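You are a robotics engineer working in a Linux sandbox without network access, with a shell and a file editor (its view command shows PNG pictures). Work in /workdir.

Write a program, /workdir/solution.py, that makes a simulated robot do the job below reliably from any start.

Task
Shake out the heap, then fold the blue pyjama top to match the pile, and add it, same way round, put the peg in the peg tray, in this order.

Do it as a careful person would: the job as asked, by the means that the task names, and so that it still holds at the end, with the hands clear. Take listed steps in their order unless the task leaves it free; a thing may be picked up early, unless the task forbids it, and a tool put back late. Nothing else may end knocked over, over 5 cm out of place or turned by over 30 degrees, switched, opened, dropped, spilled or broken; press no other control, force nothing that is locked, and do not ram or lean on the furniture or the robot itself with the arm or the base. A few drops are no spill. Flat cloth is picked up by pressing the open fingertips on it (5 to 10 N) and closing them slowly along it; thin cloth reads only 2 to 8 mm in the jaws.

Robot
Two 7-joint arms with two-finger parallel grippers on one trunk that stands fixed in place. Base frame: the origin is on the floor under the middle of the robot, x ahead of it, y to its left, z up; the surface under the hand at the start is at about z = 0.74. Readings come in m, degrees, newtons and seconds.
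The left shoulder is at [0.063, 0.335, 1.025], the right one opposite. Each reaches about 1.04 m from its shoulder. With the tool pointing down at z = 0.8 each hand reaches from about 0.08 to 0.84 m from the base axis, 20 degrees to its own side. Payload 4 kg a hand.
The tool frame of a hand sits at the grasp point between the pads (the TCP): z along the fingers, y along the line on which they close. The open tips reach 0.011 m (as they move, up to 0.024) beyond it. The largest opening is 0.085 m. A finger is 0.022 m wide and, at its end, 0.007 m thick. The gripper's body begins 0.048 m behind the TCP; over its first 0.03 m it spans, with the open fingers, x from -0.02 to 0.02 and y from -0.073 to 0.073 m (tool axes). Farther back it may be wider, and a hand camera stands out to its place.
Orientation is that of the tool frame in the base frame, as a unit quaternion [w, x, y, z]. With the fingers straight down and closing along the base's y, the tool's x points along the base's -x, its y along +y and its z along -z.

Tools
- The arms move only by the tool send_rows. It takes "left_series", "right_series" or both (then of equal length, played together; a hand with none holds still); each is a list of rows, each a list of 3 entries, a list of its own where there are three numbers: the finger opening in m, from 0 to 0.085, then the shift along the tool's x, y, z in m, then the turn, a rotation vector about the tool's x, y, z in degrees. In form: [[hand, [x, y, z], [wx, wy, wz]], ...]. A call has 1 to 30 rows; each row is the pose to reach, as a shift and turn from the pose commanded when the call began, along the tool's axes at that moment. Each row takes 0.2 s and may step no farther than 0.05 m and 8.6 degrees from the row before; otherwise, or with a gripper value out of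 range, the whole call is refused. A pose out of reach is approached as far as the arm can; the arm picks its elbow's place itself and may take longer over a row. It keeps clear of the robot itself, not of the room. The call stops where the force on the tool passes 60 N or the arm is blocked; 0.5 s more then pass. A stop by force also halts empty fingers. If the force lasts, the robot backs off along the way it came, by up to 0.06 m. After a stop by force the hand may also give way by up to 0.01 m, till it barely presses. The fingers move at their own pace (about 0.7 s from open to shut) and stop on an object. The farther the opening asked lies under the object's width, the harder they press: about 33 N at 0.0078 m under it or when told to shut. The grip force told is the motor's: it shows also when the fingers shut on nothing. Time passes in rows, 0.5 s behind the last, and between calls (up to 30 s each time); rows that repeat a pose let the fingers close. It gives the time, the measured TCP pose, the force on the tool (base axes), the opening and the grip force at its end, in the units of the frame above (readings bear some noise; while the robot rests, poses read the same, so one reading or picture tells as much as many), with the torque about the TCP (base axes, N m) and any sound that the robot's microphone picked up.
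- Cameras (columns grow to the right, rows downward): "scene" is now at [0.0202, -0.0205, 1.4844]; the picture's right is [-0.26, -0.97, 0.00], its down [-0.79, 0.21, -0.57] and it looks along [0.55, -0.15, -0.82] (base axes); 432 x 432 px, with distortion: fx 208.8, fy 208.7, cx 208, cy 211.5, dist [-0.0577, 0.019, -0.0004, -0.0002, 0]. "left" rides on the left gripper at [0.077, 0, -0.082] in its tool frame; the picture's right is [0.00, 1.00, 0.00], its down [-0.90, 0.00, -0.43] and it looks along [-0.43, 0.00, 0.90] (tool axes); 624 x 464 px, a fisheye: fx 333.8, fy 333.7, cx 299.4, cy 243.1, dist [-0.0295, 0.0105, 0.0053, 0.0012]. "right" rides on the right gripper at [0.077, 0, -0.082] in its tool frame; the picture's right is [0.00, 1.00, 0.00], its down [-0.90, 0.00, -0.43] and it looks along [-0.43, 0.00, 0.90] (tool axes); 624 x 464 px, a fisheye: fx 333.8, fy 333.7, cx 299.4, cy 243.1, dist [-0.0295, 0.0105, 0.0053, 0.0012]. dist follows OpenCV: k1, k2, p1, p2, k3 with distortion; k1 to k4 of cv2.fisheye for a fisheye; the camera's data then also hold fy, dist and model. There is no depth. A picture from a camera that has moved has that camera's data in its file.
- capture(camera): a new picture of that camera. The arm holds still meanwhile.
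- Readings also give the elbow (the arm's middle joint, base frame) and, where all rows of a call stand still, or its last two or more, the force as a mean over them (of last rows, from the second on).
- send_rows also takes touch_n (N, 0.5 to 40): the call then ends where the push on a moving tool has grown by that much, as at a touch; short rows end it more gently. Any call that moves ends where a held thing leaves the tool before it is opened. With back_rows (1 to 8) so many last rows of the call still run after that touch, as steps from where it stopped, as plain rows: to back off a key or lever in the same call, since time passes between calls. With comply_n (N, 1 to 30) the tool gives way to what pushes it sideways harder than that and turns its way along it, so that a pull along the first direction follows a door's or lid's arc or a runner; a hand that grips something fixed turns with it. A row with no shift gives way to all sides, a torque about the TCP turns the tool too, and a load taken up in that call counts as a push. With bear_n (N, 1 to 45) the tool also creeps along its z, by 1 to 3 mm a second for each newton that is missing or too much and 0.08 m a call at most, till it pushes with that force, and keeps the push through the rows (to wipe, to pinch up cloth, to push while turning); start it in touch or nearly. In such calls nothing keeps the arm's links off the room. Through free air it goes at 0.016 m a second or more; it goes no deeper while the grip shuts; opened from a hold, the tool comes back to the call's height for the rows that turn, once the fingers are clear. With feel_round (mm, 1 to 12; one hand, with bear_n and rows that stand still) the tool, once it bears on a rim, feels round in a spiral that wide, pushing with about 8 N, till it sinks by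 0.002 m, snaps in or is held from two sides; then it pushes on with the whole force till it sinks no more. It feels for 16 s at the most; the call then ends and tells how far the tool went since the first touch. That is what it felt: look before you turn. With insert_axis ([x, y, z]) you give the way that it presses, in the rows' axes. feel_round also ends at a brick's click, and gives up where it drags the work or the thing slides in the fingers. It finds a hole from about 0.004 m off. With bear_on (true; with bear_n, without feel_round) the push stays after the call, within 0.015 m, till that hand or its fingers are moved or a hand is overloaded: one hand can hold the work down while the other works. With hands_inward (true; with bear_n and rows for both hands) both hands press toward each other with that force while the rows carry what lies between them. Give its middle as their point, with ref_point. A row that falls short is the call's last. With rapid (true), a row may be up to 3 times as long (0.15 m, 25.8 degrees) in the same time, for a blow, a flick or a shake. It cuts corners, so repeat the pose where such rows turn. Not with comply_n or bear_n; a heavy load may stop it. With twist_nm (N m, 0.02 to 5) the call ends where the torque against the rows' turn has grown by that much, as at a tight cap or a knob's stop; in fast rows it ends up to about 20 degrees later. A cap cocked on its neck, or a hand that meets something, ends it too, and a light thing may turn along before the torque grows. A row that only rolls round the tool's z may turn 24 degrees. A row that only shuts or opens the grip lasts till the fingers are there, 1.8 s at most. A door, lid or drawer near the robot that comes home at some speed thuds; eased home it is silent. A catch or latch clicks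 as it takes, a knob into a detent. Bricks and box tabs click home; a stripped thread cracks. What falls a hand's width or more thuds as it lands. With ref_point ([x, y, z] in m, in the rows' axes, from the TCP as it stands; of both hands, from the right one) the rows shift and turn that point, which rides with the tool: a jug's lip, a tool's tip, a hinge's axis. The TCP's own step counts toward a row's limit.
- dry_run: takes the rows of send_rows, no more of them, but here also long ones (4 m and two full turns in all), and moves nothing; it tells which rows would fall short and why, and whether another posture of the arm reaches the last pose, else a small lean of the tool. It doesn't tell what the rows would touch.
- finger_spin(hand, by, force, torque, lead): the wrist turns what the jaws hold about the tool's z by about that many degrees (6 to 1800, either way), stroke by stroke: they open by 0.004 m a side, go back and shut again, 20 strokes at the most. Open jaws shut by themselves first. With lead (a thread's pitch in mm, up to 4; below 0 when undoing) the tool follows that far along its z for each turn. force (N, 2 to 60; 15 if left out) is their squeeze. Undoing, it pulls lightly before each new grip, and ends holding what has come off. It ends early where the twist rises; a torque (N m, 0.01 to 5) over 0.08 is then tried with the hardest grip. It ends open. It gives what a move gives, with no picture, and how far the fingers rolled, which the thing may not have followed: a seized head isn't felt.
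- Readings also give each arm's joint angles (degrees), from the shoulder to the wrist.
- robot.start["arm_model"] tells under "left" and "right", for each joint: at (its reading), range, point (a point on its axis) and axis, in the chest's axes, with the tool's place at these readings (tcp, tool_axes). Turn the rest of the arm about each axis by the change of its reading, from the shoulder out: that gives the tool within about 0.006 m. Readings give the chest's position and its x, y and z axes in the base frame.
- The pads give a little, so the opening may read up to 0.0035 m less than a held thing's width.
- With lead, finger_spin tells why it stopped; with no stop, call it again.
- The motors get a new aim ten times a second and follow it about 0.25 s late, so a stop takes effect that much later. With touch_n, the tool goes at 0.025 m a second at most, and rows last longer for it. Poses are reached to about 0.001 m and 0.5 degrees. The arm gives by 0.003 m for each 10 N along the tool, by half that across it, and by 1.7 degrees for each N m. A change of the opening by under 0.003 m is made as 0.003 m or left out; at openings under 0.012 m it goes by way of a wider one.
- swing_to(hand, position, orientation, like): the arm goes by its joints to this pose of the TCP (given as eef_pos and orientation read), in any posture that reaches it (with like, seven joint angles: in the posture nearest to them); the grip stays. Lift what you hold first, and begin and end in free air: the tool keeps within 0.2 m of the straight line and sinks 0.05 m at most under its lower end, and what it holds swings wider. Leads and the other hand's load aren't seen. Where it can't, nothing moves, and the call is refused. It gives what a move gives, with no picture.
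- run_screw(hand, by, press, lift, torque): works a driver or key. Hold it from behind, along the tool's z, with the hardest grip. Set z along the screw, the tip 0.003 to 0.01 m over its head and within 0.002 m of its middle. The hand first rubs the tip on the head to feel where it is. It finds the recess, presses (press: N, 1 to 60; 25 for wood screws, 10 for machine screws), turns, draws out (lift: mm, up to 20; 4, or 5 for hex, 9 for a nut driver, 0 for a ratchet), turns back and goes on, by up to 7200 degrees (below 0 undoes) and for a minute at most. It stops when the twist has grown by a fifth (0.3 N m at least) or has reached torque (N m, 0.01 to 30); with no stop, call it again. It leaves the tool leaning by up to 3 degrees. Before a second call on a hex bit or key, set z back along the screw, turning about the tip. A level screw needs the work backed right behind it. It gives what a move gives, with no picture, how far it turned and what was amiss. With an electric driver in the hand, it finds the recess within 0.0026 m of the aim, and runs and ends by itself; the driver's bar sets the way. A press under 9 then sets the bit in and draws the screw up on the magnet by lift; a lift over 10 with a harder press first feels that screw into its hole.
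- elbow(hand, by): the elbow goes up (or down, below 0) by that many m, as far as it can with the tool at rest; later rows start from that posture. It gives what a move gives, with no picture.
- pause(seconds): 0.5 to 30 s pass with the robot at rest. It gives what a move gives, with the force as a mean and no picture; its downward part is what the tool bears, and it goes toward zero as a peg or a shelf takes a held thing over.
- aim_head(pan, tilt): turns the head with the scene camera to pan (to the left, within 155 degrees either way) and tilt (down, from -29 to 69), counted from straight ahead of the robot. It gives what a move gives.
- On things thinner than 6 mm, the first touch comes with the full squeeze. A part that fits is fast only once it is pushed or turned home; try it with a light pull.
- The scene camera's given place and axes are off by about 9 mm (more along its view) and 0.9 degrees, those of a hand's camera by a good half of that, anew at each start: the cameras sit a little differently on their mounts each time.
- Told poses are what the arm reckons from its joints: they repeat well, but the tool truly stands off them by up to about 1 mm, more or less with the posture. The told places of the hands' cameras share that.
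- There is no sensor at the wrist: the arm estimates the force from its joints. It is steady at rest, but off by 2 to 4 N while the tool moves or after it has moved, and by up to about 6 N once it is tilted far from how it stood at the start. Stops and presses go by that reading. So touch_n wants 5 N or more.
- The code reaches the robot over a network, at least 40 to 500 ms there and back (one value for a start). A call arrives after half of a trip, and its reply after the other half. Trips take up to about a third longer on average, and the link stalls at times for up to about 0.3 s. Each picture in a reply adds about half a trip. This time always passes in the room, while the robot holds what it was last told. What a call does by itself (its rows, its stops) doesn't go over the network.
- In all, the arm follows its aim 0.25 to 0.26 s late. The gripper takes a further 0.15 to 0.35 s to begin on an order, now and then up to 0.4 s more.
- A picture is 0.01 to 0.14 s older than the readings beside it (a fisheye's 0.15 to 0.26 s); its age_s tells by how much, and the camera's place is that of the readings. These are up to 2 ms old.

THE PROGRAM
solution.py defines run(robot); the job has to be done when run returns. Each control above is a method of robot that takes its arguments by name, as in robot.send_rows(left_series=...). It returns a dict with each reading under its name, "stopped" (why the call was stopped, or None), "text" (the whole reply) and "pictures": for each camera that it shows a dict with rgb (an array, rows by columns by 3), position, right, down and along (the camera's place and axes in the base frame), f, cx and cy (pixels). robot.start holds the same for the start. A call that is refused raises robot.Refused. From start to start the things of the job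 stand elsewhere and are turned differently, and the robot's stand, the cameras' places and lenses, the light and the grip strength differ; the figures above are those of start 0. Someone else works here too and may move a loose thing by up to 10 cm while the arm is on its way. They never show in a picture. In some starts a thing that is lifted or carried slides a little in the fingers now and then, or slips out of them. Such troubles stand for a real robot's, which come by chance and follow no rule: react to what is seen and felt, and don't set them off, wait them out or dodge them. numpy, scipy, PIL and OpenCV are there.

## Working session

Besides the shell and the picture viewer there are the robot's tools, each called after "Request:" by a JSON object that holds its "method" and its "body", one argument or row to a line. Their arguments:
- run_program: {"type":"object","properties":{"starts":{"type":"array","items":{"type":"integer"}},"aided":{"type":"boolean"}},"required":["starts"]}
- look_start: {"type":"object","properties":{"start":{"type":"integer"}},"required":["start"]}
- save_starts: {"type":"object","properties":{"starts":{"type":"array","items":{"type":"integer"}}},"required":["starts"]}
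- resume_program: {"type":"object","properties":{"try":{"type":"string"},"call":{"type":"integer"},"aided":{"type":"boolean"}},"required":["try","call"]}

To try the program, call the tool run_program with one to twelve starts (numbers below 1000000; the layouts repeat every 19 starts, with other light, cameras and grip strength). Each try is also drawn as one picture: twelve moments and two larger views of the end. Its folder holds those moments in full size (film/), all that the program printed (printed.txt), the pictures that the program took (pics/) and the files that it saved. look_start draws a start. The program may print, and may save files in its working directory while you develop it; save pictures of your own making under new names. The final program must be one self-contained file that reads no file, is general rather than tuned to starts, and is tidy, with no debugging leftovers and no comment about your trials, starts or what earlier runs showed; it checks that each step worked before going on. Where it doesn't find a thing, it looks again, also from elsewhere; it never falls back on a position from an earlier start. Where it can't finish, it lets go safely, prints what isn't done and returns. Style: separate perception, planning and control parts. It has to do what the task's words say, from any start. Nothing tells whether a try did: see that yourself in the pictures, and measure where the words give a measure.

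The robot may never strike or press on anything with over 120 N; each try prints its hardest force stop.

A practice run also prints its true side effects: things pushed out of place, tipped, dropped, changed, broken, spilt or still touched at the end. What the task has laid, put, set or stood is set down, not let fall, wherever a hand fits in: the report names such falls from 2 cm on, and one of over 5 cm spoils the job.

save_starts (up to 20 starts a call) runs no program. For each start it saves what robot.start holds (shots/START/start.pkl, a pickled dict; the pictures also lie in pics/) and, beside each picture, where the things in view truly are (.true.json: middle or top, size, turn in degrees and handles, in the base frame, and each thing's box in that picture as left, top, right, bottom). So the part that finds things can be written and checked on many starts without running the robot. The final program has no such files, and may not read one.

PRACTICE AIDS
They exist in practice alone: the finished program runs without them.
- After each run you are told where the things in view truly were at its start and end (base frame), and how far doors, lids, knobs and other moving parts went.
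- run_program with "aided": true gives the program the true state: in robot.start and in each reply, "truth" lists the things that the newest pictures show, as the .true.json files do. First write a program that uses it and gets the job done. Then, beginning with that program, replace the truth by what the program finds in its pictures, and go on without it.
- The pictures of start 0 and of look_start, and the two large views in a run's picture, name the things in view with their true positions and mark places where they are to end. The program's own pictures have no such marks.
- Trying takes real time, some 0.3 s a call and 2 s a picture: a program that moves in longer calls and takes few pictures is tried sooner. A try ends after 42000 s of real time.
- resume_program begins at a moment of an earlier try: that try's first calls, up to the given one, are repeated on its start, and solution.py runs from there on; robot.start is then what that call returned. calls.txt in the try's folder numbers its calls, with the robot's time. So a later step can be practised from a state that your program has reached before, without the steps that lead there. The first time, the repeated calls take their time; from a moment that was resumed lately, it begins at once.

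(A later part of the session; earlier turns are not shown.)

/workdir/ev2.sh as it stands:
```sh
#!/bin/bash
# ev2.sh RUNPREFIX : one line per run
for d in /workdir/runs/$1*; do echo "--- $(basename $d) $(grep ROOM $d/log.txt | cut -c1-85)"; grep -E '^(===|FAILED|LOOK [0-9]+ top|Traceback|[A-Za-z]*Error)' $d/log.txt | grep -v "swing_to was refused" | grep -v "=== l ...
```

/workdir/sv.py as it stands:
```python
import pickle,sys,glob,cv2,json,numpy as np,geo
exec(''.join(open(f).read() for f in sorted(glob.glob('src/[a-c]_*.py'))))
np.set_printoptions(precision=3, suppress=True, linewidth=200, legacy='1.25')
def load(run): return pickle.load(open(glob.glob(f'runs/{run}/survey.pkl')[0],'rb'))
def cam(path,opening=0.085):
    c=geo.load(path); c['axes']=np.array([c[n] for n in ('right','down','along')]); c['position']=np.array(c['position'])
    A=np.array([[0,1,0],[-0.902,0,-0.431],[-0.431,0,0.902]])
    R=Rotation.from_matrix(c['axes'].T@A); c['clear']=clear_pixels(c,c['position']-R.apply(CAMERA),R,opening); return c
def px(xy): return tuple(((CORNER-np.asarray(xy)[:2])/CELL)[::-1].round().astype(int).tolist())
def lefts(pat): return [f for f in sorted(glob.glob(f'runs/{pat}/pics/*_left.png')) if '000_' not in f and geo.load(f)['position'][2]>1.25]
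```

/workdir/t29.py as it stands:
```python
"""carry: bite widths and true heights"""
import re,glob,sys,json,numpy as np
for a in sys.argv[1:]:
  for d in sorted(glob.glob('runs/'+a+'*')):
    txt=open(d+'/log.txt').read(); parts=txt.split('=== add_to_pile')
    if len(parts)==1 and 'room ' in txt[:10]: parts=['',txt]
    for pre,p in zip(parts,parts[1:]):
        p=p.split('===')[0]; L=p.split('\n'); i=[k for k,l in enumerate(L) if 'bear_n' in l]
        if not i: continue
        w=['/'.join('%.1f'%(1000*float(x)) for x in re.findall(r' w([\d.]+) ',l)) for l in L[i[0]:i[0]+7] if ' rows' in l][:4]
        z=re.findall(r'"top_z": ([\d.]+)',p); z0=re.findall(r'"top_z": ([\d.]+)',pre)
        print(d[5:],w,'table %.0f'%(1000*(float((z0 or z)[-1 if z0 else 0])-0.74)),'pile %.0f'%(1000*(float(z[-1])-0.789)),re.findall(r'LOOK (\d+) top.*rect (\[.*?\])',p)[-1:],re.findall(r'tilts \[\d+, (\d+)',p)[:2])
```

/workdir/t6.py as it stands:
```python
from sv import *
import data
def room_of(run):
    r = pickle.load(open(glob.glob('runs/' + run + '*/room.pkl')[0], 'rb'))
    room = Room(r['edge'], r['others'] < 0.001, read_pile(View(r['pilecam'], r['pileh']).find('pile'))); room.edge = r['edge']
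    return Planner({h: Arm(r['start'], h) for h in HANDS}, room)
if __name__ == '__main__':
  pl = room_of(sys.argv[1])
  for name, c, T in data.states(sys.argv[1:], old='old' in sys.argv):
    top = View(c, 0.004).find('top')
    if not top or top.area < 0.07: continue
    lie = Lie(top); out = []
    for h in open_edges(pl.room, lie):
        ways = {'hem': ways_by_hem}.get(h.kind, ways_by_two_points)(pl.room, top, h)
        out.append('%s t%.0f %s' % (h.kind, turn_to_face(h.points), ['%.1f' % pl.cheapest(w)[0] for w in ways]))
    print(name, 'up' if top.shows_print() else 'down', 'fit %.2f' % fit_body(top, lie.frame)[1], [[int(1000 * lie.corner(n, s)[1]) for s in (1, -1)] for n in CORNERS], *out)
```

```bash
cd /workdir && cp -r src old/src_037 && ./ev2.sh 037; cat t9.py; cat t17.py
```

```text
--- 037_start100 ROOM edge 0.240 lane 0.22 -4 pile [ 0.457 -0.167] 24.8 [0.229 0.188] 0.047 err {'left
survey@0 3 4 tip@88 5 ends@125 6 shoulders@197 7 side@272 8 hem@349 9 shoulders@414 <the right hand lost its hold> 10 tip@486 11 ends@522 12 shoulders@593 <the left hand lost its hold> 13 hem@682 14 fold@732 15 16 17 add_to_pile@934 19 move_peg@1011 
--- 037_start89 ROOM edge 0.191 lane 0.10 -4 pile [ 0.413 -0.277] 16.6 [0.229 0.188] 0.049 err {'left
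survey@0 3 4 tip@89 5 ends@123 6 shoulders@190 7 side@257 8 hem@322 9 fold@383 10 11 12 add_to_pile@577 14 <the packet does not lie neatly on the pile> 15 shoulders@655 <the left hand lost its hold> 16 tip@754 17 ends@812 18 tip@883 <the cloth could not be picked up> 19 tip@914 20 ends@959 21 tip@1026 22 ends@1064 23 shoulders@1127 24 side@1191 25 <the arms cannot reach there> shoulders@1257 26 hem@1329 27 fold@1368 28 29 30 add_to_pile@1564 32 move_peg@1638 
--- 037_start90 ROOM edge 0.190 lane 0.13 0 pile [ 0.376 -0.233] 15.0 [0.228 0.187] 0.047 err {'left'
survey@0 3 4 tip@94 5 ends@130 6 shoulders@194 7 side@251 8 shoulders@315 9 fold@384 10 11 12 add_to_pile@572 14 <the packet does not lie neatly on the pile> 15 shoulders@653 16 side@770 17 hem@828 <the cloth could not be picked up> 18 hem@896 19 shoulders@960 20 fold@1045 21 22 23 add_to_pile@1230 25 <the packet does not lie neatly on the pile> 
--- 037_start91 ROOM edge 0.291 lane 0.06 0 pile [ 0.53  -0.298] 20.4 [0.229 0.188] 0.046 err {'left'
survey@0 3 4 tip@90 5 ends@127 6 hem@193 7 fold@237 8 9 10 add_to_pile@417 12 move_peg@493 
--- 037_start92 ROOM edge 0.189 lane 0.04 0 pile [ 0.353 -0.347] 0.4 [0.228 0.188] 0.047 err {'left':
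survey@0 3 4 tip@83 5 ends@125 6 side@194 7 hem@258 8 hem@303 9 fold@364 10 11 12 <the packet is not square> 13 tip@542 14 tip@579 15 ends@624 16 hem@694 17 side@745 18 hem@804 19 hem@849 20 shoulders@908 21 hem@983 22 fold@1047 23 24 25 add_to_pile@1224 27 <the packet does not lie neatly on the pile> 
--- 037_start93 ROOM edge 0.290 lane 0.18 -2 pile [ 0.474 -0.182] 14.2 [0.229 0.187] 0.050 err {'left
survey@0 3 4 tip@81 5 ends@115 6 hem@186 7 side@248 8 hem@321 9 hem@374 10 side@437 11 <the arms cannot reach there> shoulders@514 12 fold@579 13 14 15 add_to_pile@752 17 move_peg@823 
--- 037_start94 ROOM edge 0.191 lane 0.11 0 pile [ 0.406 -0.226] 28.7 [0.229 0.188] 0.052 err {'left'
survey@0 3 4 tip@82 5 ends@117 6 shoulders@188 7 side@245 8 <the arms cannot reach there> shoulders@294 9 fold@361 10 11 12 add_to_pile@541 14 move_peg@608 
--- 037_start95 ROOM edge 0.192 lane 0.06 -2 pile [ 0.369 -0.325] 2.1 [0.229 0.187] 0.045 err {'left'
survey@0 3 4 tip@91 5 ends@129 6 shoulders@199 7 hem@264 8 fold@307 9 10 11 add_to_pile@486 13 move_peg@565 
--- 037_start96 ROOM edge 0.190 lane 0.05 0 pile [ 0.358 -0.29 ] -0.9 [0.23  0.188] 0.046 err {'left'
survey@0 3 4 tip@84 5 ends@128 6 tip@192 7 tip@221 8 ends@254 9 shoulders@308 10 hem@368 11 fold@405 12 13 14 add_to_pile@585 16 <the packet does not lie neatly on the pile> 17 shoulders@659 18 shoulders@740 19 side@816 20 shoulders@876 21 side@939 22 hem@1009 23 hem@1051 <the left hand lost its hold> <the left hand lost its hold> <the cloth could not be picked up> 24 shoulders@1115 25 fold@1181 26 27 28 <the packet is not square> 
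--- 037_start97 ROOM edge 0.189 lane 0.15 -10 pile [ 0.409 -0.208] 8.3 [0.228 0.188] 0.050 err {'left
survey@0 3 4 tip@87 5 ends@128 6 tip@192 7 ends@224 8 tip@288 9 ends@320 10 side@390 11 <the arms cannot reach there> shoulders@446 12 hem@513 13 fold@551 14 15 16 add_to_pile@733 18 <the packet does not lie neatly on the pile> 19 shoulders@807 20 tip@888 21 ends@933 22 side@984 23 shoulders@1049 24 hem@1113 25 fold@1161 26 27 28 add_to_pile@1347 30 <the packet does not lie neatly on the pile> 
--- 037_start98 ROOM edge 0.192 lane 0.09 0 pile [ 0.412 -0.245] 11.6 [0.23  0.187] 0.049 err {'left'
survey@0 3 4 tip@94 5 ends@130 6 side@196 7 hem@272 8 fold@327 9 10 11 add_to_pile@522 13 move_peg@601 
--- 037_start99 ROOM edge 0.192 lane 0.01 -4 pile [ 0.366 -0.337] -4.6 [0.229 0.189] 0.046 err {'left
survey@0 3 4 tip@89 5 tip@136 6 ends@173 7 side@229 8 hem@324 9 side@383 10 hem@462 11 fold@520 12 13 14 add_to_pile@700 16 <the packet does not lie neatly on the pile> 17 shoulders@775 18 shoulders@875 19 hem@953 20 hem@996 21 shoulders@1036 22 fold@1106 23 24 25 add_to_pile@1291 27 move_peg@1385 
"""t9.py RUN:n ... or prefixes: neatness of packets on the pile"""
from sv import *
import t6,re,os
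items=[]
for a in sys.argv[1:]:
    if ':' in a: items.append(a.split(':')); continue
    for d in sorted(glob.glob('runs/'+a+'*')):
        on=False
        for l in open(d+'/log.txt'):
            if l.startswith('==='): on='add_to_pile' in l
            m=re.match(r'LOOK (\d+) top',l)
            if on and m: items.append((os.path.basename(d),m.group(1)))
for run,n in items:
    rr=run if os.path.exists(f'runs/{run}/room.pkl') else '019_start1'
    pile=t6.room_of(rr).room.pile
    ps=[f for f in sorted(glob.glob(f'runs/{run}/look_*_pile.pkl')) if int(f.split('look_')[1].split('_')[0])<int(n)]
    if ps: pile=read_pile(View(pickle.load(open(ps[-1],'rb')),pile.patch.view.height).find('pile'))
    top=View(pickle.load(open(f'runs/{run}/look_{int(n):02d}_top.pkl','rb')),pile.height+0.008).find('top')
    frame,size=top.rectangle(pile.frame.angle); (u,w),dk=neckline(top,frame,size)
    sides = np.abs([top.span(frame, 0, x) for x in np.linspace(-0.4, 0.35, 16) * size[0]])
    e=pile.frame.local(top.outline); e=np.r_[e.min(0)+pile.size/2,e.max(0)-pile.size/2]
    print(f'{run}:{n}',size,'turn %.0f'%(frame.angle-pile.frame.angle),'fill %.2f'%(top.area/size.prod()),'bulge',(sides-np.median(sides,0)).max(0),'neck depth %.3f w %.3f dark %.3f'%(size[0]/2-u,w,dk),'edges',(e*1000).round().astype(int),is_neat(top,pile),'yellow',[int((top.view.colour('pile')&(top.distance>t)&(pile.patch.distance<0.1)).sum()) for t in (0.015,0.025,0.03)])
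os.system('python3 big2.py '+' '.join(f'{r}:{n}:0.065' for r,n in items[-12:]))
"""packets on the table: size, fill, bulge"""
from sv import *
import t6,re,os
items=[]
for a in sys.argv[1:]:
    for d in sorted(glob.glob('runs/'+a+'*')):
        k=None
        for l in open(d+'/log.txt'):
            if l.startswith('==='): k=0 if l.startswith('=== fold') else None
            m=re.match(r'LOOK (\d+) top',l)
            if k is not None and m:
                k+=1
                if k==3: items.append((os.path.basename(d),m.group(1)))
for run,n in items:
    room=t6.room_of(run if os.path.exists(f'runs/{run}/room.pkl') else '019_start1').room; pile=room.pile
    top=View(pickle.load(open(f'runs/{run}/look_{int(n):02d}_top.pkl','rb')),0.015).find('top')
    frame,size=top.rectangle(180)
    sides = np.abs([top.span(frame, 0, x) for x in np.linspace(-0.4, 0.35, 16) * size[0]])
    print(f'{run}:{n}',size,'diff',size-pile.size,'fill %.2f'%(top.area/size.prod()),'bulge',(sides-np.median(sides,0)).max(0),is_square(top,180,pile.size-0.011))
os.system('python3 big2.py '+' '.join(f'{r}:{n}:0.015' for r,n in items[-12:]))
```

```bash
cd /workdir && python3 t9.py 037; cat big2.py; cat t30.py
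```

```text
037_start100:19 [0.231 0.188] turn -1 fill 0.91 bulge [0.003 0.006] neck depth 0.047 w -0.004 dark 0.060 edges [7 1 7 0] True yellow [0, 0, 0]
037_start89:14 [0.237 0.19 ] turn -3 fill 0.87 bulge [0.005 0.011] neck depth 0.055 w -0.010 dark 0.064 edges [ 3 -4 10 -2] False yellow [0, 0, 0]
037_start89:32 [0.232 0.19 ] turn 0 fill 0.91 bulge [0.001 0.005] neck depth 0.045 w 0.000 dark 0.056 edges [4 5 5 7] True yellow [0, 0, 0]
037_start90:14 [0.224 0.234] turn -10 fill 0.85 bulge [0.003 0.016] neck depth 0.045 w -0.040 dark 0.053 edges [  7 -15  20  27] False yellow [0, 0, 0]
037_start90:25 [0.231 0.197] turn -8 fill 0.84 bulge [0.002 0.011] neck depth 0.053 w -0.018 dark 0.053 edges [  4 -14   4  -2] False yellow [38, 0, 0]
037_start91:12 [0.223 0.198] turn 1 fill 0.92 bulge [0.001 0.001] neck depth 0.053 w -0.002 dark 0.049 edges [ 8 -4  2  5] True yellow [0, 0, 0]
037_start92:27 [0.229 0.189] turn -2 fill 0.90 bulge [0.001 0.005] neck depth 0.061 w -0.024 dark 0.051 edges [ 7 -5  6 -5] False yellow [0, 0, 0]
037_start93:17 [0.223 0.197] turn -5 fill 0.88 bulge [0.003 0.005] neck depth 0.055 w -0.008 dark 0.069 edges [  1 -12   0   0] True yellow [0, 0, 0]
037_start94:14 [0.239 0.204] turn 2 fill 0.91 bulge [0.003 0.004] neck depth 0.061 w 0.000 dark 0.060 edges [ 4  0 12 14] True yellow [0, 0, 0]
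037_start95:13 [0.229 0.188] turn -7 fill 0.90 bulge [0.006 0.004] neck depth 0.053 w -0.014 dark 0.066 edges [  0 -20   2  -8] True yellow [31, 0, 0]
037_start96:16 [0.238 0.193] turn -5 fill 0.86 bulge [0.003 0.012] neck depth 0.055 w -0.012 dark 0.048 edges [-1 -7  6  0] False yellow [0, 0, 0]
037_start97:18 [0.232 0.199] turn 2 fill 0.86 bulge [0.005 0.   ] neck depth 0.065 w 0.020 dark 0.054 edges [-9 -8 -6  1] False yellow [0, 0, 0]
037_start97:30 [0.227 0.187] turn 7 fill 0.90 bulge [0.004 0.003] neck depth 0.055 w 0.004 dark 0.055 edges [-4  5 -2 12] False yellow [8, 0, 0]
037_start98:13 [0.231 0.185] turn -7 fill 0.92 bulge [0.002 0.004] neck depth 0.053 w 0.000 dark 0.056 edges [  0 -12  10  -7] True yellow [0, 0, 0]
037_start99:16 [0.231 0.186] turn 4 fill 0.89 bulge [0.002 0.004] neck depth 0.039 w 0.024 dark 0.042 edges [ 3  9  5 14] False yellow [6, 0, 0]
037_start99:27 [0.237 0.196] turn 4 fill 0.89 bulge [0.004 0.004] neck depth 0.059 w -0.002 dark 0.067 edges [ 3  6 10 13] True yellow [0, 0, 0]
"""big2.py RUN:n[:h] ...: enlarged looks -> view/a.png"""
import sys, glob, cv2, numpy as np, pickle, sv
from big import fine, truth_of
ims = []
for a in sys.argv[1:]:
    run, n, *h = a.split(':'); n = int(n); h = float(h[0]) if h else 0.006
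    d = glob.glob('runs/' + run)[0]
    cam = pickle.load(open(glob.glob(d + '/look_%02d_*.pkl' % n)[0], 'rb'))
    p = sv.View(cam, h).find('top'); mid = (p.outline.min(0) + p.outline.max(0)) / 2
    cell = 0.001 if p.area > 0.045 else 0.0006
    im = np.ascontiguousarray(fine(cam, mid, cell, h=h)[..., ::-1]); im = np.clip((im.astype(float) - 40) * 1.35, 0, 255).astype(np.uint8)
    t = truth_of(d, n)
    if t:
        for c, name in zip(t['own_corners'] + [t['neck']], ['H', 'H', 's', 's', 'n']):
            q = tuple(int(v) for v in (260 - (np.array(c[:2]) - mid) / cell)[::-1]); cv2.circle(im, q, 3, (0, 0, 255), -1); cv2.putText(im, '%s%d' % (name, round((c[2] - 0.74) * 1000)), (q[0] + 4, q[1] - 4), 0, 0.45, (0, 0, 200), 1)
    cv2.putText(im, a, (5, 20), 0, 0.7, (0, 0, 255), 2); ims.append(im)
while len(ims) % 3 and len(ims) > 3: ims.append(ims[0] * 0)
cv2.imwrite('view/a.png', np.vstack([np.hstack(ims[i:i + 3]) for i in range(0, len(ims), 3)]))
"""pleat measure on packets on the pile"""
from sv import *
import t6,re,os
items=[(os.path.basename(d),'2') for d in sorted(glob.glob('runs/03[0-2,5-6]*63'))]
for d in sorted(glob.glob('runs/02[78]*')+glob.glob('runs/033*')+glob.glob('runs/03[7-9]*')+glob.glob('runs/04*')):
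    on=False
    for l in open(d+'/log.txt'):
        if l.startswith('==='): on='add_to_pile' in l
        m=re.match(r'LOOK (\d+) top',l)
        if on and m: items.append((os.path.basename(d),m.group(1)))
def crease(top, frame, size):
    view=top.view
    plain=(np.abs(view.blue-np.median(view.blue[top.mask]))<0.12)
    slope=np.tensordot(unit(frame.angle), np.gradient(cv2.GaussianBlur(view.light,(0,0),0.8)),1)
    ok=(top.distance<-0.012)&(distance_to(~view.colour('top'))>0.007)
    places=np.array(list(product(np.arange(-size[0]/2,0,0.002),(-0.03,0,0.03),(-0.2,-0.1,0,0.1,0.2))))
    w=np.linspace(-0.045,0.045,31)
    lines=np.stack([places[:,:1]+places[:,2:]*w,places[:,1:2]+w],-1)
    return np.abs(sample(slope*ok,frame.world(lines)).clip(-0.08,0.08).mean(1)).max()
out=[]
for run,n in items:
    top=View(pickle.load(open(f'runs/{run}/look_{int(n):02d}_top.pkl','rb')),0.057).find('top')
    frame,size=top.rectangle(0); c=crease(top,frame,size); o=px(top.middle)
    im=cv2.resize(top.view.rgb[o[1]-72:o[1]+72,o[0]-66:o[0]+66,::-1],None,fx=1.6,fy=1.6,interpolation=cv2.INTER_CUBIC)
    cv2.putText(im,'%s:%s %.3f'%(run[1:].replace('_start',' '),n,c),(3,14),0,0.5,(0,0,255),1); out.append((c,im))
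ims=[i for c,i in sorted(out,key=lambda x:-x[0])][:48]
while len(ims)%8: ims.append(ims[0]*0)
cv2.imwrite('view/a.png',np.vstack([np.hstack(ims[i:i+8]) for i in range(0,len(ims),8)]))
```

View /workdir/view/a.png

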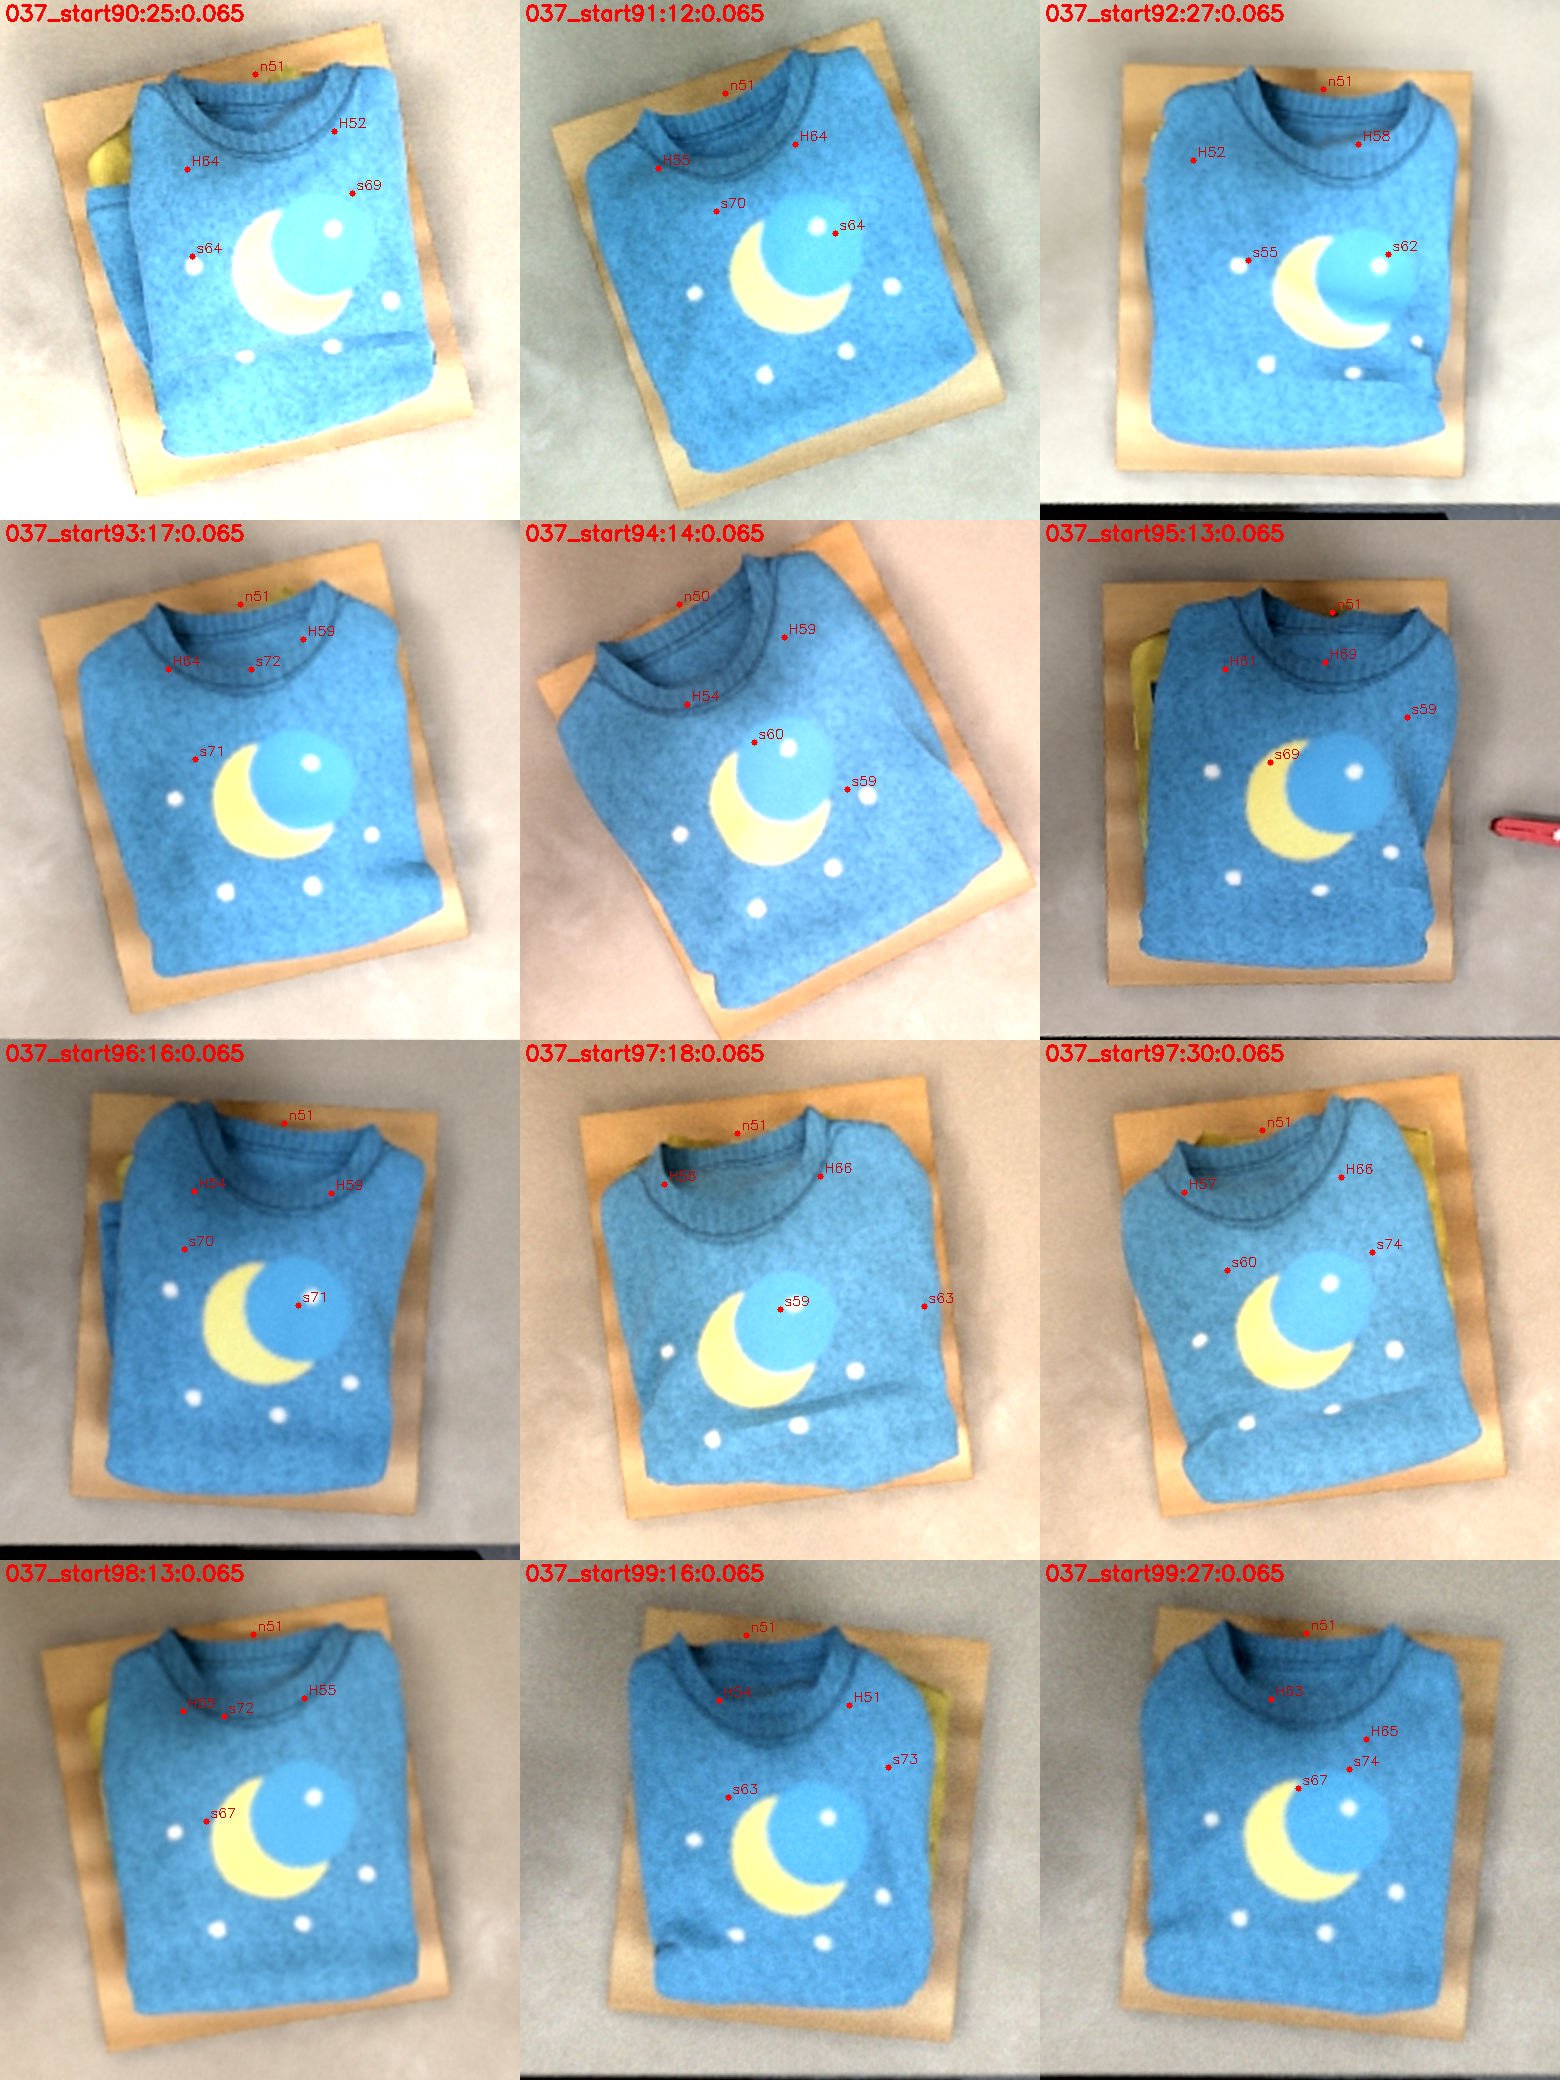

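```bash
cd /workdir && python3 t31.py 037; python3 t32.py 037; python3 t29.py 037; python3 t17.py 037
```

```text
037_start100:16 left [83 85 84 85 83] right [78 81 80 80 78] sleeves [0.193 0.207] neck moved -2 tilts 0,0,11,23 PILE left [ 86  94 100  92  90] right [85 84 87 84 83]
037_start89:11 left [76 81 81 85 84] right [80 81 81 82 78] sleeves [0.189 0.196] neck moved -2 tilts 0,0,11,12 PILE left [ 86  94 100  87  83] right [85 85 88 90 91]
037_start89:29 left [81 83 87 89 87] right [81 86 88 89 89] sleeves [0.196 0.196] neck moved -1 tilts 11,0,0,11 PILE left [ 89  96 102  99  96] right [90 86 87 87 77]
037_start90:11 left [82 81 82 90 93] right [74 79 84 86 87] sleeves [0.19  0.196] neck moved -0 tilts 0,0,0,11 PILE left [ 96 134 146 152 145] right [86 78 80 79 77]
037_start90:22 left [81 82 78 76 72] right [74 85 90 91 87] sleeves [0.179 0.202] neck moved -0 tilts 0,0,0,24 PILE left [ 84 101 111 106  78] right [84 83 81 83 83]
037_start91:9 left [ 87  94 101 104  98] right [77 80 81 84 86] sleeves [0.183 0.192] neck moved 3 tilts 23,11,11,0 PILE left [ 94  99 101 101  97] right [95 94 95 93 91]
037_start92:11 left [ 88 103 107 110  85] right [81 85 85 90 91] sleeves [0.203 0.19 ] neck moved 1 tilts 23,12,11,0
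037_start92:24 left [85 89 85 95 67] right [75 85 87 85 79] sleeves [0.186 0.2  ] neck moved 1 tilts 11,11,0,0 PILE left [ 88  95 100 100  96] right [90 88 84 83 83]
037_start93:14 left [ 77  85  90 100  98] right [80 84 86 84 85] sleeves [0.182 0.227] neck moved -7 tilts 11,0,24,24 PILE left [ 89  98 106 105 104] right [91 85 89 87 91]
037_start94:11 left [ 79  93 102 107 106] right [80 85 87 88 83] sleeves [0.202 0.212] neck moved -1 tilts 0,0,0,11 PILE left [100 101 107 106 103] right [96 98 98 95 91]
037_start95:10 left [ 89  87  95 100  96] right [72 80 82 87 85] sleeves [0.203 0.196] neck moved 3 tilts 11,0,0,23 PILE left [87 93 98 98 96] right [87 77 83 84 80]
037_start96:13 left [80 77 74 75 75] right [82 81 84 85 81] sleeves [0.199 0.207] neck moved -1 tilts 12,0,0,11 PILE left [ 85  94 104  94  89] right [85 79 81 84 86]
037_start96:27 left [ 79  90  95 107  87] right [ 81  88  96 106 105] sleeves [0.222 0.222] neck moved -3 tilts 0,0,0,12
037_start97:15 left [68 81 88 92 60] right [ 76  84  89 109  87] sleeves [0.192 0.174] neck moved -1 tilts 11,11,0,23 PILE left [94 92 92 92 91] right [ 95  98 104 107  99]
037_start97:27 left [76 87 89 94 89] right [73 81 84 85 83] sleeves [0.194 0.199] neck moved -2 tilts 0,0,0,36 PILE left [89 89 97 98 94] right [90 89 88 87 83]
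037_start98:10 left [84 86 87 88 76] right [78 85 85 87 85] sleeves [0.216 0.192] neck moved 0 tilts 12,0,0,11 PILE left [87 92 95 93 88] right [88 85 88 88 87]
037_start99:13 left [75 83 81 85 81] right [72 80 83 86 84] sleeves [0.204 0.175] neck moved 1 tilts 23,0,0,23 PILE left [83 83 80 78 77] right [ 86  92 103 100  84]
037_start99:24 left [85 92 91 96 98] right [72 82 86 85 81] sleeves [0.236 0.219] neck moved -3 tilts 0,0,0,11 PILE left [89 90 96 99 92] right [89 92 95 95 92]
[[80.833 86.611 88.722 93.222 85.278]
 [77.    82.889 85.444 88.278 85.222]] [[ 89.125  96.562 102.188 100.     94.938]
 [ 88.875  87.062  89.438  89.125  86.125]]
037_start100:14 neck [4 9 2] refit [7 5] flat [-159  157 -154] crease-mid R [  1 -17] L [ -1 -20] R moved -7
037_start89:9 neck [-10  -1 -12] refit [8 7] flat [-159  153 -152] crease-mid R [ -2 -12] L [ -8 -15] R moved -10
037_start89:27 neck [ 5 10  4] refit [10 12] flat [-158  159 -148] crease-mid R [ 1 -8] L [-1 -9] R moved -4
037_start90:9 neck [-7 -1 -7] refit [11  7] flat [-153  153 -147] crease-mid R [ -5 -11] L [  0 -18] R moved -6
037_start90:20 neck [3 8 3] refit [14 14] flat [-146  158 -141] crease-mid R [-4 -5] L [  1 -20] R moved -5
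037_start91:7 neck [-6  0 -3] refit [8 8] flat [-153  155 -151] crease-mid R [  1 -12] L [-2 -2] R moved -2
037_start92:9 neck [-14  -7 -13] refit [10  6] flat [-160  154 -156] crease-mid R [ 5 -7] L [0 5] R moved -6
037_start92:22 neck [-2  9 -1] refit [ 8 15] flat [-158  158 -148] crease-mid R [-1 -6] L [-2 -2] R moved -6
037_start93:12 neck [ -5  -1 -12] refit [13  8] flat [-154  159 -146] crease-mid R [ -2 -11] L [5 6] R moved -12
037_start94:9 neck [-3  2 -4] refit [13  3] flat [-160  156 -152] crease-mid R [ 3 -8] L [-2  1] R moved -6
037_start95:8 neck [-2  3  1] refit [9 6] flat [-160  158 -155] crease-mid R [ -1 -10] L [ 2 -7] R moved -2
037_start96:11 neck [-4  2 -5] refit [12  9] flat [-154  158 -146] crease-mid R [  6 -11] L [ -1 -25] R moved -6
037_start96:25 neck [ 2  4 -1] refit [7 3] flat [-158  153 -156] crease-mid R [-3  0] L [-5 -5] R moved -2
037_start97:13 neck [-6 -4 -7] refit [6 7] flat [-160  154 -155] crease-mid R [ 4 -9] L [ -2 -11] R moved 4
037_start97:25 neck [3 7 1] refit [5 7] flat [-158  156 -155] crease-mid R [ -3 -13] L [-11  -7] R moved -5
037_start98:8 neck [-2  4 -2] refit [10 11] flat [-158  157 -149] crease-mid R [ 2 -7] L [  2 -11] R moved -4
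037_start99:11 neck [-12  -8 -12] refit [12 16] flat [-156  150 -148] crease-mid R [ 1 -8] L [ -8 -11] R moved -4
037_start99:22 neck [ 2  5 -1] refit [7 7] flat [-157  161 -151] crease-mid R [ -7 -11] L [  2 -12] R moved -8
[  -3.1    2.3   -3.9    9.4    8.3 -156.7  156.1 -150.6   -0.2   -9.2   -1.7   -9.    -5.1]
[5.4 5.  5.3 2.6 3.8 3.5 2.7 4.  3.4 3.6 3.9 8.2 3.3]
037_start100 ['7.3/7.6', '6.7/7.3', '6.7/6.7', '6.4/6.7'] table 45 pile 38 [('19', '[0.231 0.188]')] ['23', '11']
037_start89 ['6.4/8.4', '6.4/7.9', '5.9/7.9', '5.9/7.7'] table 45 pile 40 [('14', '[0.237 0.19 ]')] ['23', '11']
037_start89 ['6.4/6.4', '6.4/5.9', '6.4/5.9', '5.9/5.9'] table 41 pile 41 [('32', '[0.232 0.19 ]')] ['11', '11']
037_start90 ['2.6/7.6', '2.3/7.3', '2.3/7.3', '2.3/7.3'] table 41 pile 44 [('14', '[0.234 0.224]')] ['11', '11']
037_start90 ['7.9/5.9', '7.6/5.3', '7.6/5.3', '7.3/5.3'] table 57 pile 42 [('25', '[0.231 0.197]')] ['11', '11']
037_start91 ['7.9/6.5', '7.9/6.0', '7.7/6.0', '7.7/6.0'] table 42 pile 39 [('12', '[0.223 0.198]')] ['11', '11']
037_start92 ['8.0/7.2', '6.8/7.2', '6.8/7.2', '6.4/7.2'] table 49 pile 42 [('27', '[0.229 0.189]')] ['11', '11']
037_start93 ['7.5/8.1', '7.3/7.5', '7.3/7.5', '6.8/7.5'] table 37 pile 41 [('17', '[0.223 0.197]')] ['11', '11']
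037_start94 ['7.2/7.6', '6.8/7.2', '6.5/7.2', '6.5/7.2'] table 40 pile 39 [('14', '[0.239 0.204]')] ['12', '12']
037_start95 ['8.4/7.9', '7.6/7.6', '7.6/7.6', '7.6/7.6'] table 43 pile 41 [('13', '[0.229 0.188]')] ['12', '12']
037_start96 ['7.2/8.1', '6.9/7.2', '6.9/7.2', '6.9/7.2'] table 45 pile 41 [('16', '[0.238 0.193]')] ['11', '24']
037_start97 ['7.8/7.0', '7.0/6.7', '7.0/6.7', '6.7/6.7'] table 49 pile 44 [('18', '[0.232 0.199]')] ['11', '11']
037_start97 ['8.5/8.5', '7.0/8.1', '7.0/8.1', '7.0/8.1'] table 47 pile 37 [('30', '[0.227 0.187]')] ['12', '11']
037_start98 ['8.9/7.9', '7.9/7.3', '7.9/7.3', '7.6/7.3'] table 41 pile 40 [('13', '[0.231 0.185]')] ['11', '11']
037_start99 ['7.6/6.5', '7.2/6.5', '7.2/6.5', '7.2/6.1'] table 42 pile 39 [('16', '[0.231 0.186]')] ['11', '24']
037_start99 ['8.0/7.2', '7.6/6.5', '7.6/6.5', '7.2/6.5'] table 39 pile 38 [('27', '[0.237 0.196]')] ['11', '11']
037_start100:17 [0.218 0.169] diff [-0.011 -0.018] fill 0.93 bulge [0.002 0.001] True
037_start89:12 [0.215 0.17 ] diff [-0.014 -0.017] fill 0.92 bulge [0.002 0.002] True
037_start89:30 [0.217 0.18 ] diff [-0.012 -0.008] fill 0.93 bulge [0.001 0.001] True
037_start90:12 [0.212 0.18 ] diff [-0.017 -0.007] fill 0.92 bulge [0.002 0.003] True
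037_start90:23 [0.207 0.174] diff [-0.021 -0.013] fill 0.90 bulge [0.005 0.003] True
037_start91:10 [0.21  0.191] diff [-0.019  0.003] fill 0.94 bulge [0.001 0.001] True
037_start92:12 [0.218 0.202] diff [-0.01   0.014] fill 0.88 bulge [0.    0.004] False
037_start92:25 [0.214 0.18 ] diff [-0.014 -0.008] fill 0.92 bulge [0.002 0.   ] True
037_start93:15 [0.211 0.188] diff [-0.018  0.001] fill 0.92 bulge [0.003 0.002] True
037_start94:12 [0.212 0.195] diff [-0.016  0.007] fill 0.92 bulge [0.001 0.002] True
037_start95:11 [0.215 0.187] diff [-0.014 -0.001] fill 0.91 bulge [0.002 0.002] True
037_start96:14 [0.214 0.17 ] diff [-0.016 -0.018] fill 0.93 bulge [0.003 0.002] True
037_start96:28 [0.21  0.215] diff [-0.02   0.027] fill 0.88 bulge [0.007 0.003] False
037_start97:16 [0.212 0.199] diff [-0.016  0.011] fill 0.87 bulge [0.006 0.005] True
037_start97:28 [0.212 0.18 ] diff [-0.016 -0.008] fill 0.93 bulge [0.003 0.001] True
037_start98:11 [0.218 0.178] diff [-0.012 -0.009] fill 0.92 bulge [0.001 0.003] True
037_start99:14 [0.212 0.172] diff [-0.017 -0.017] fill 0.95 bulge [0. 0.] True
037_start99:25 [0.212 0.184] diff [-0.017 -0.005] fill 0.92 bulge [0.003 0.001] True
```

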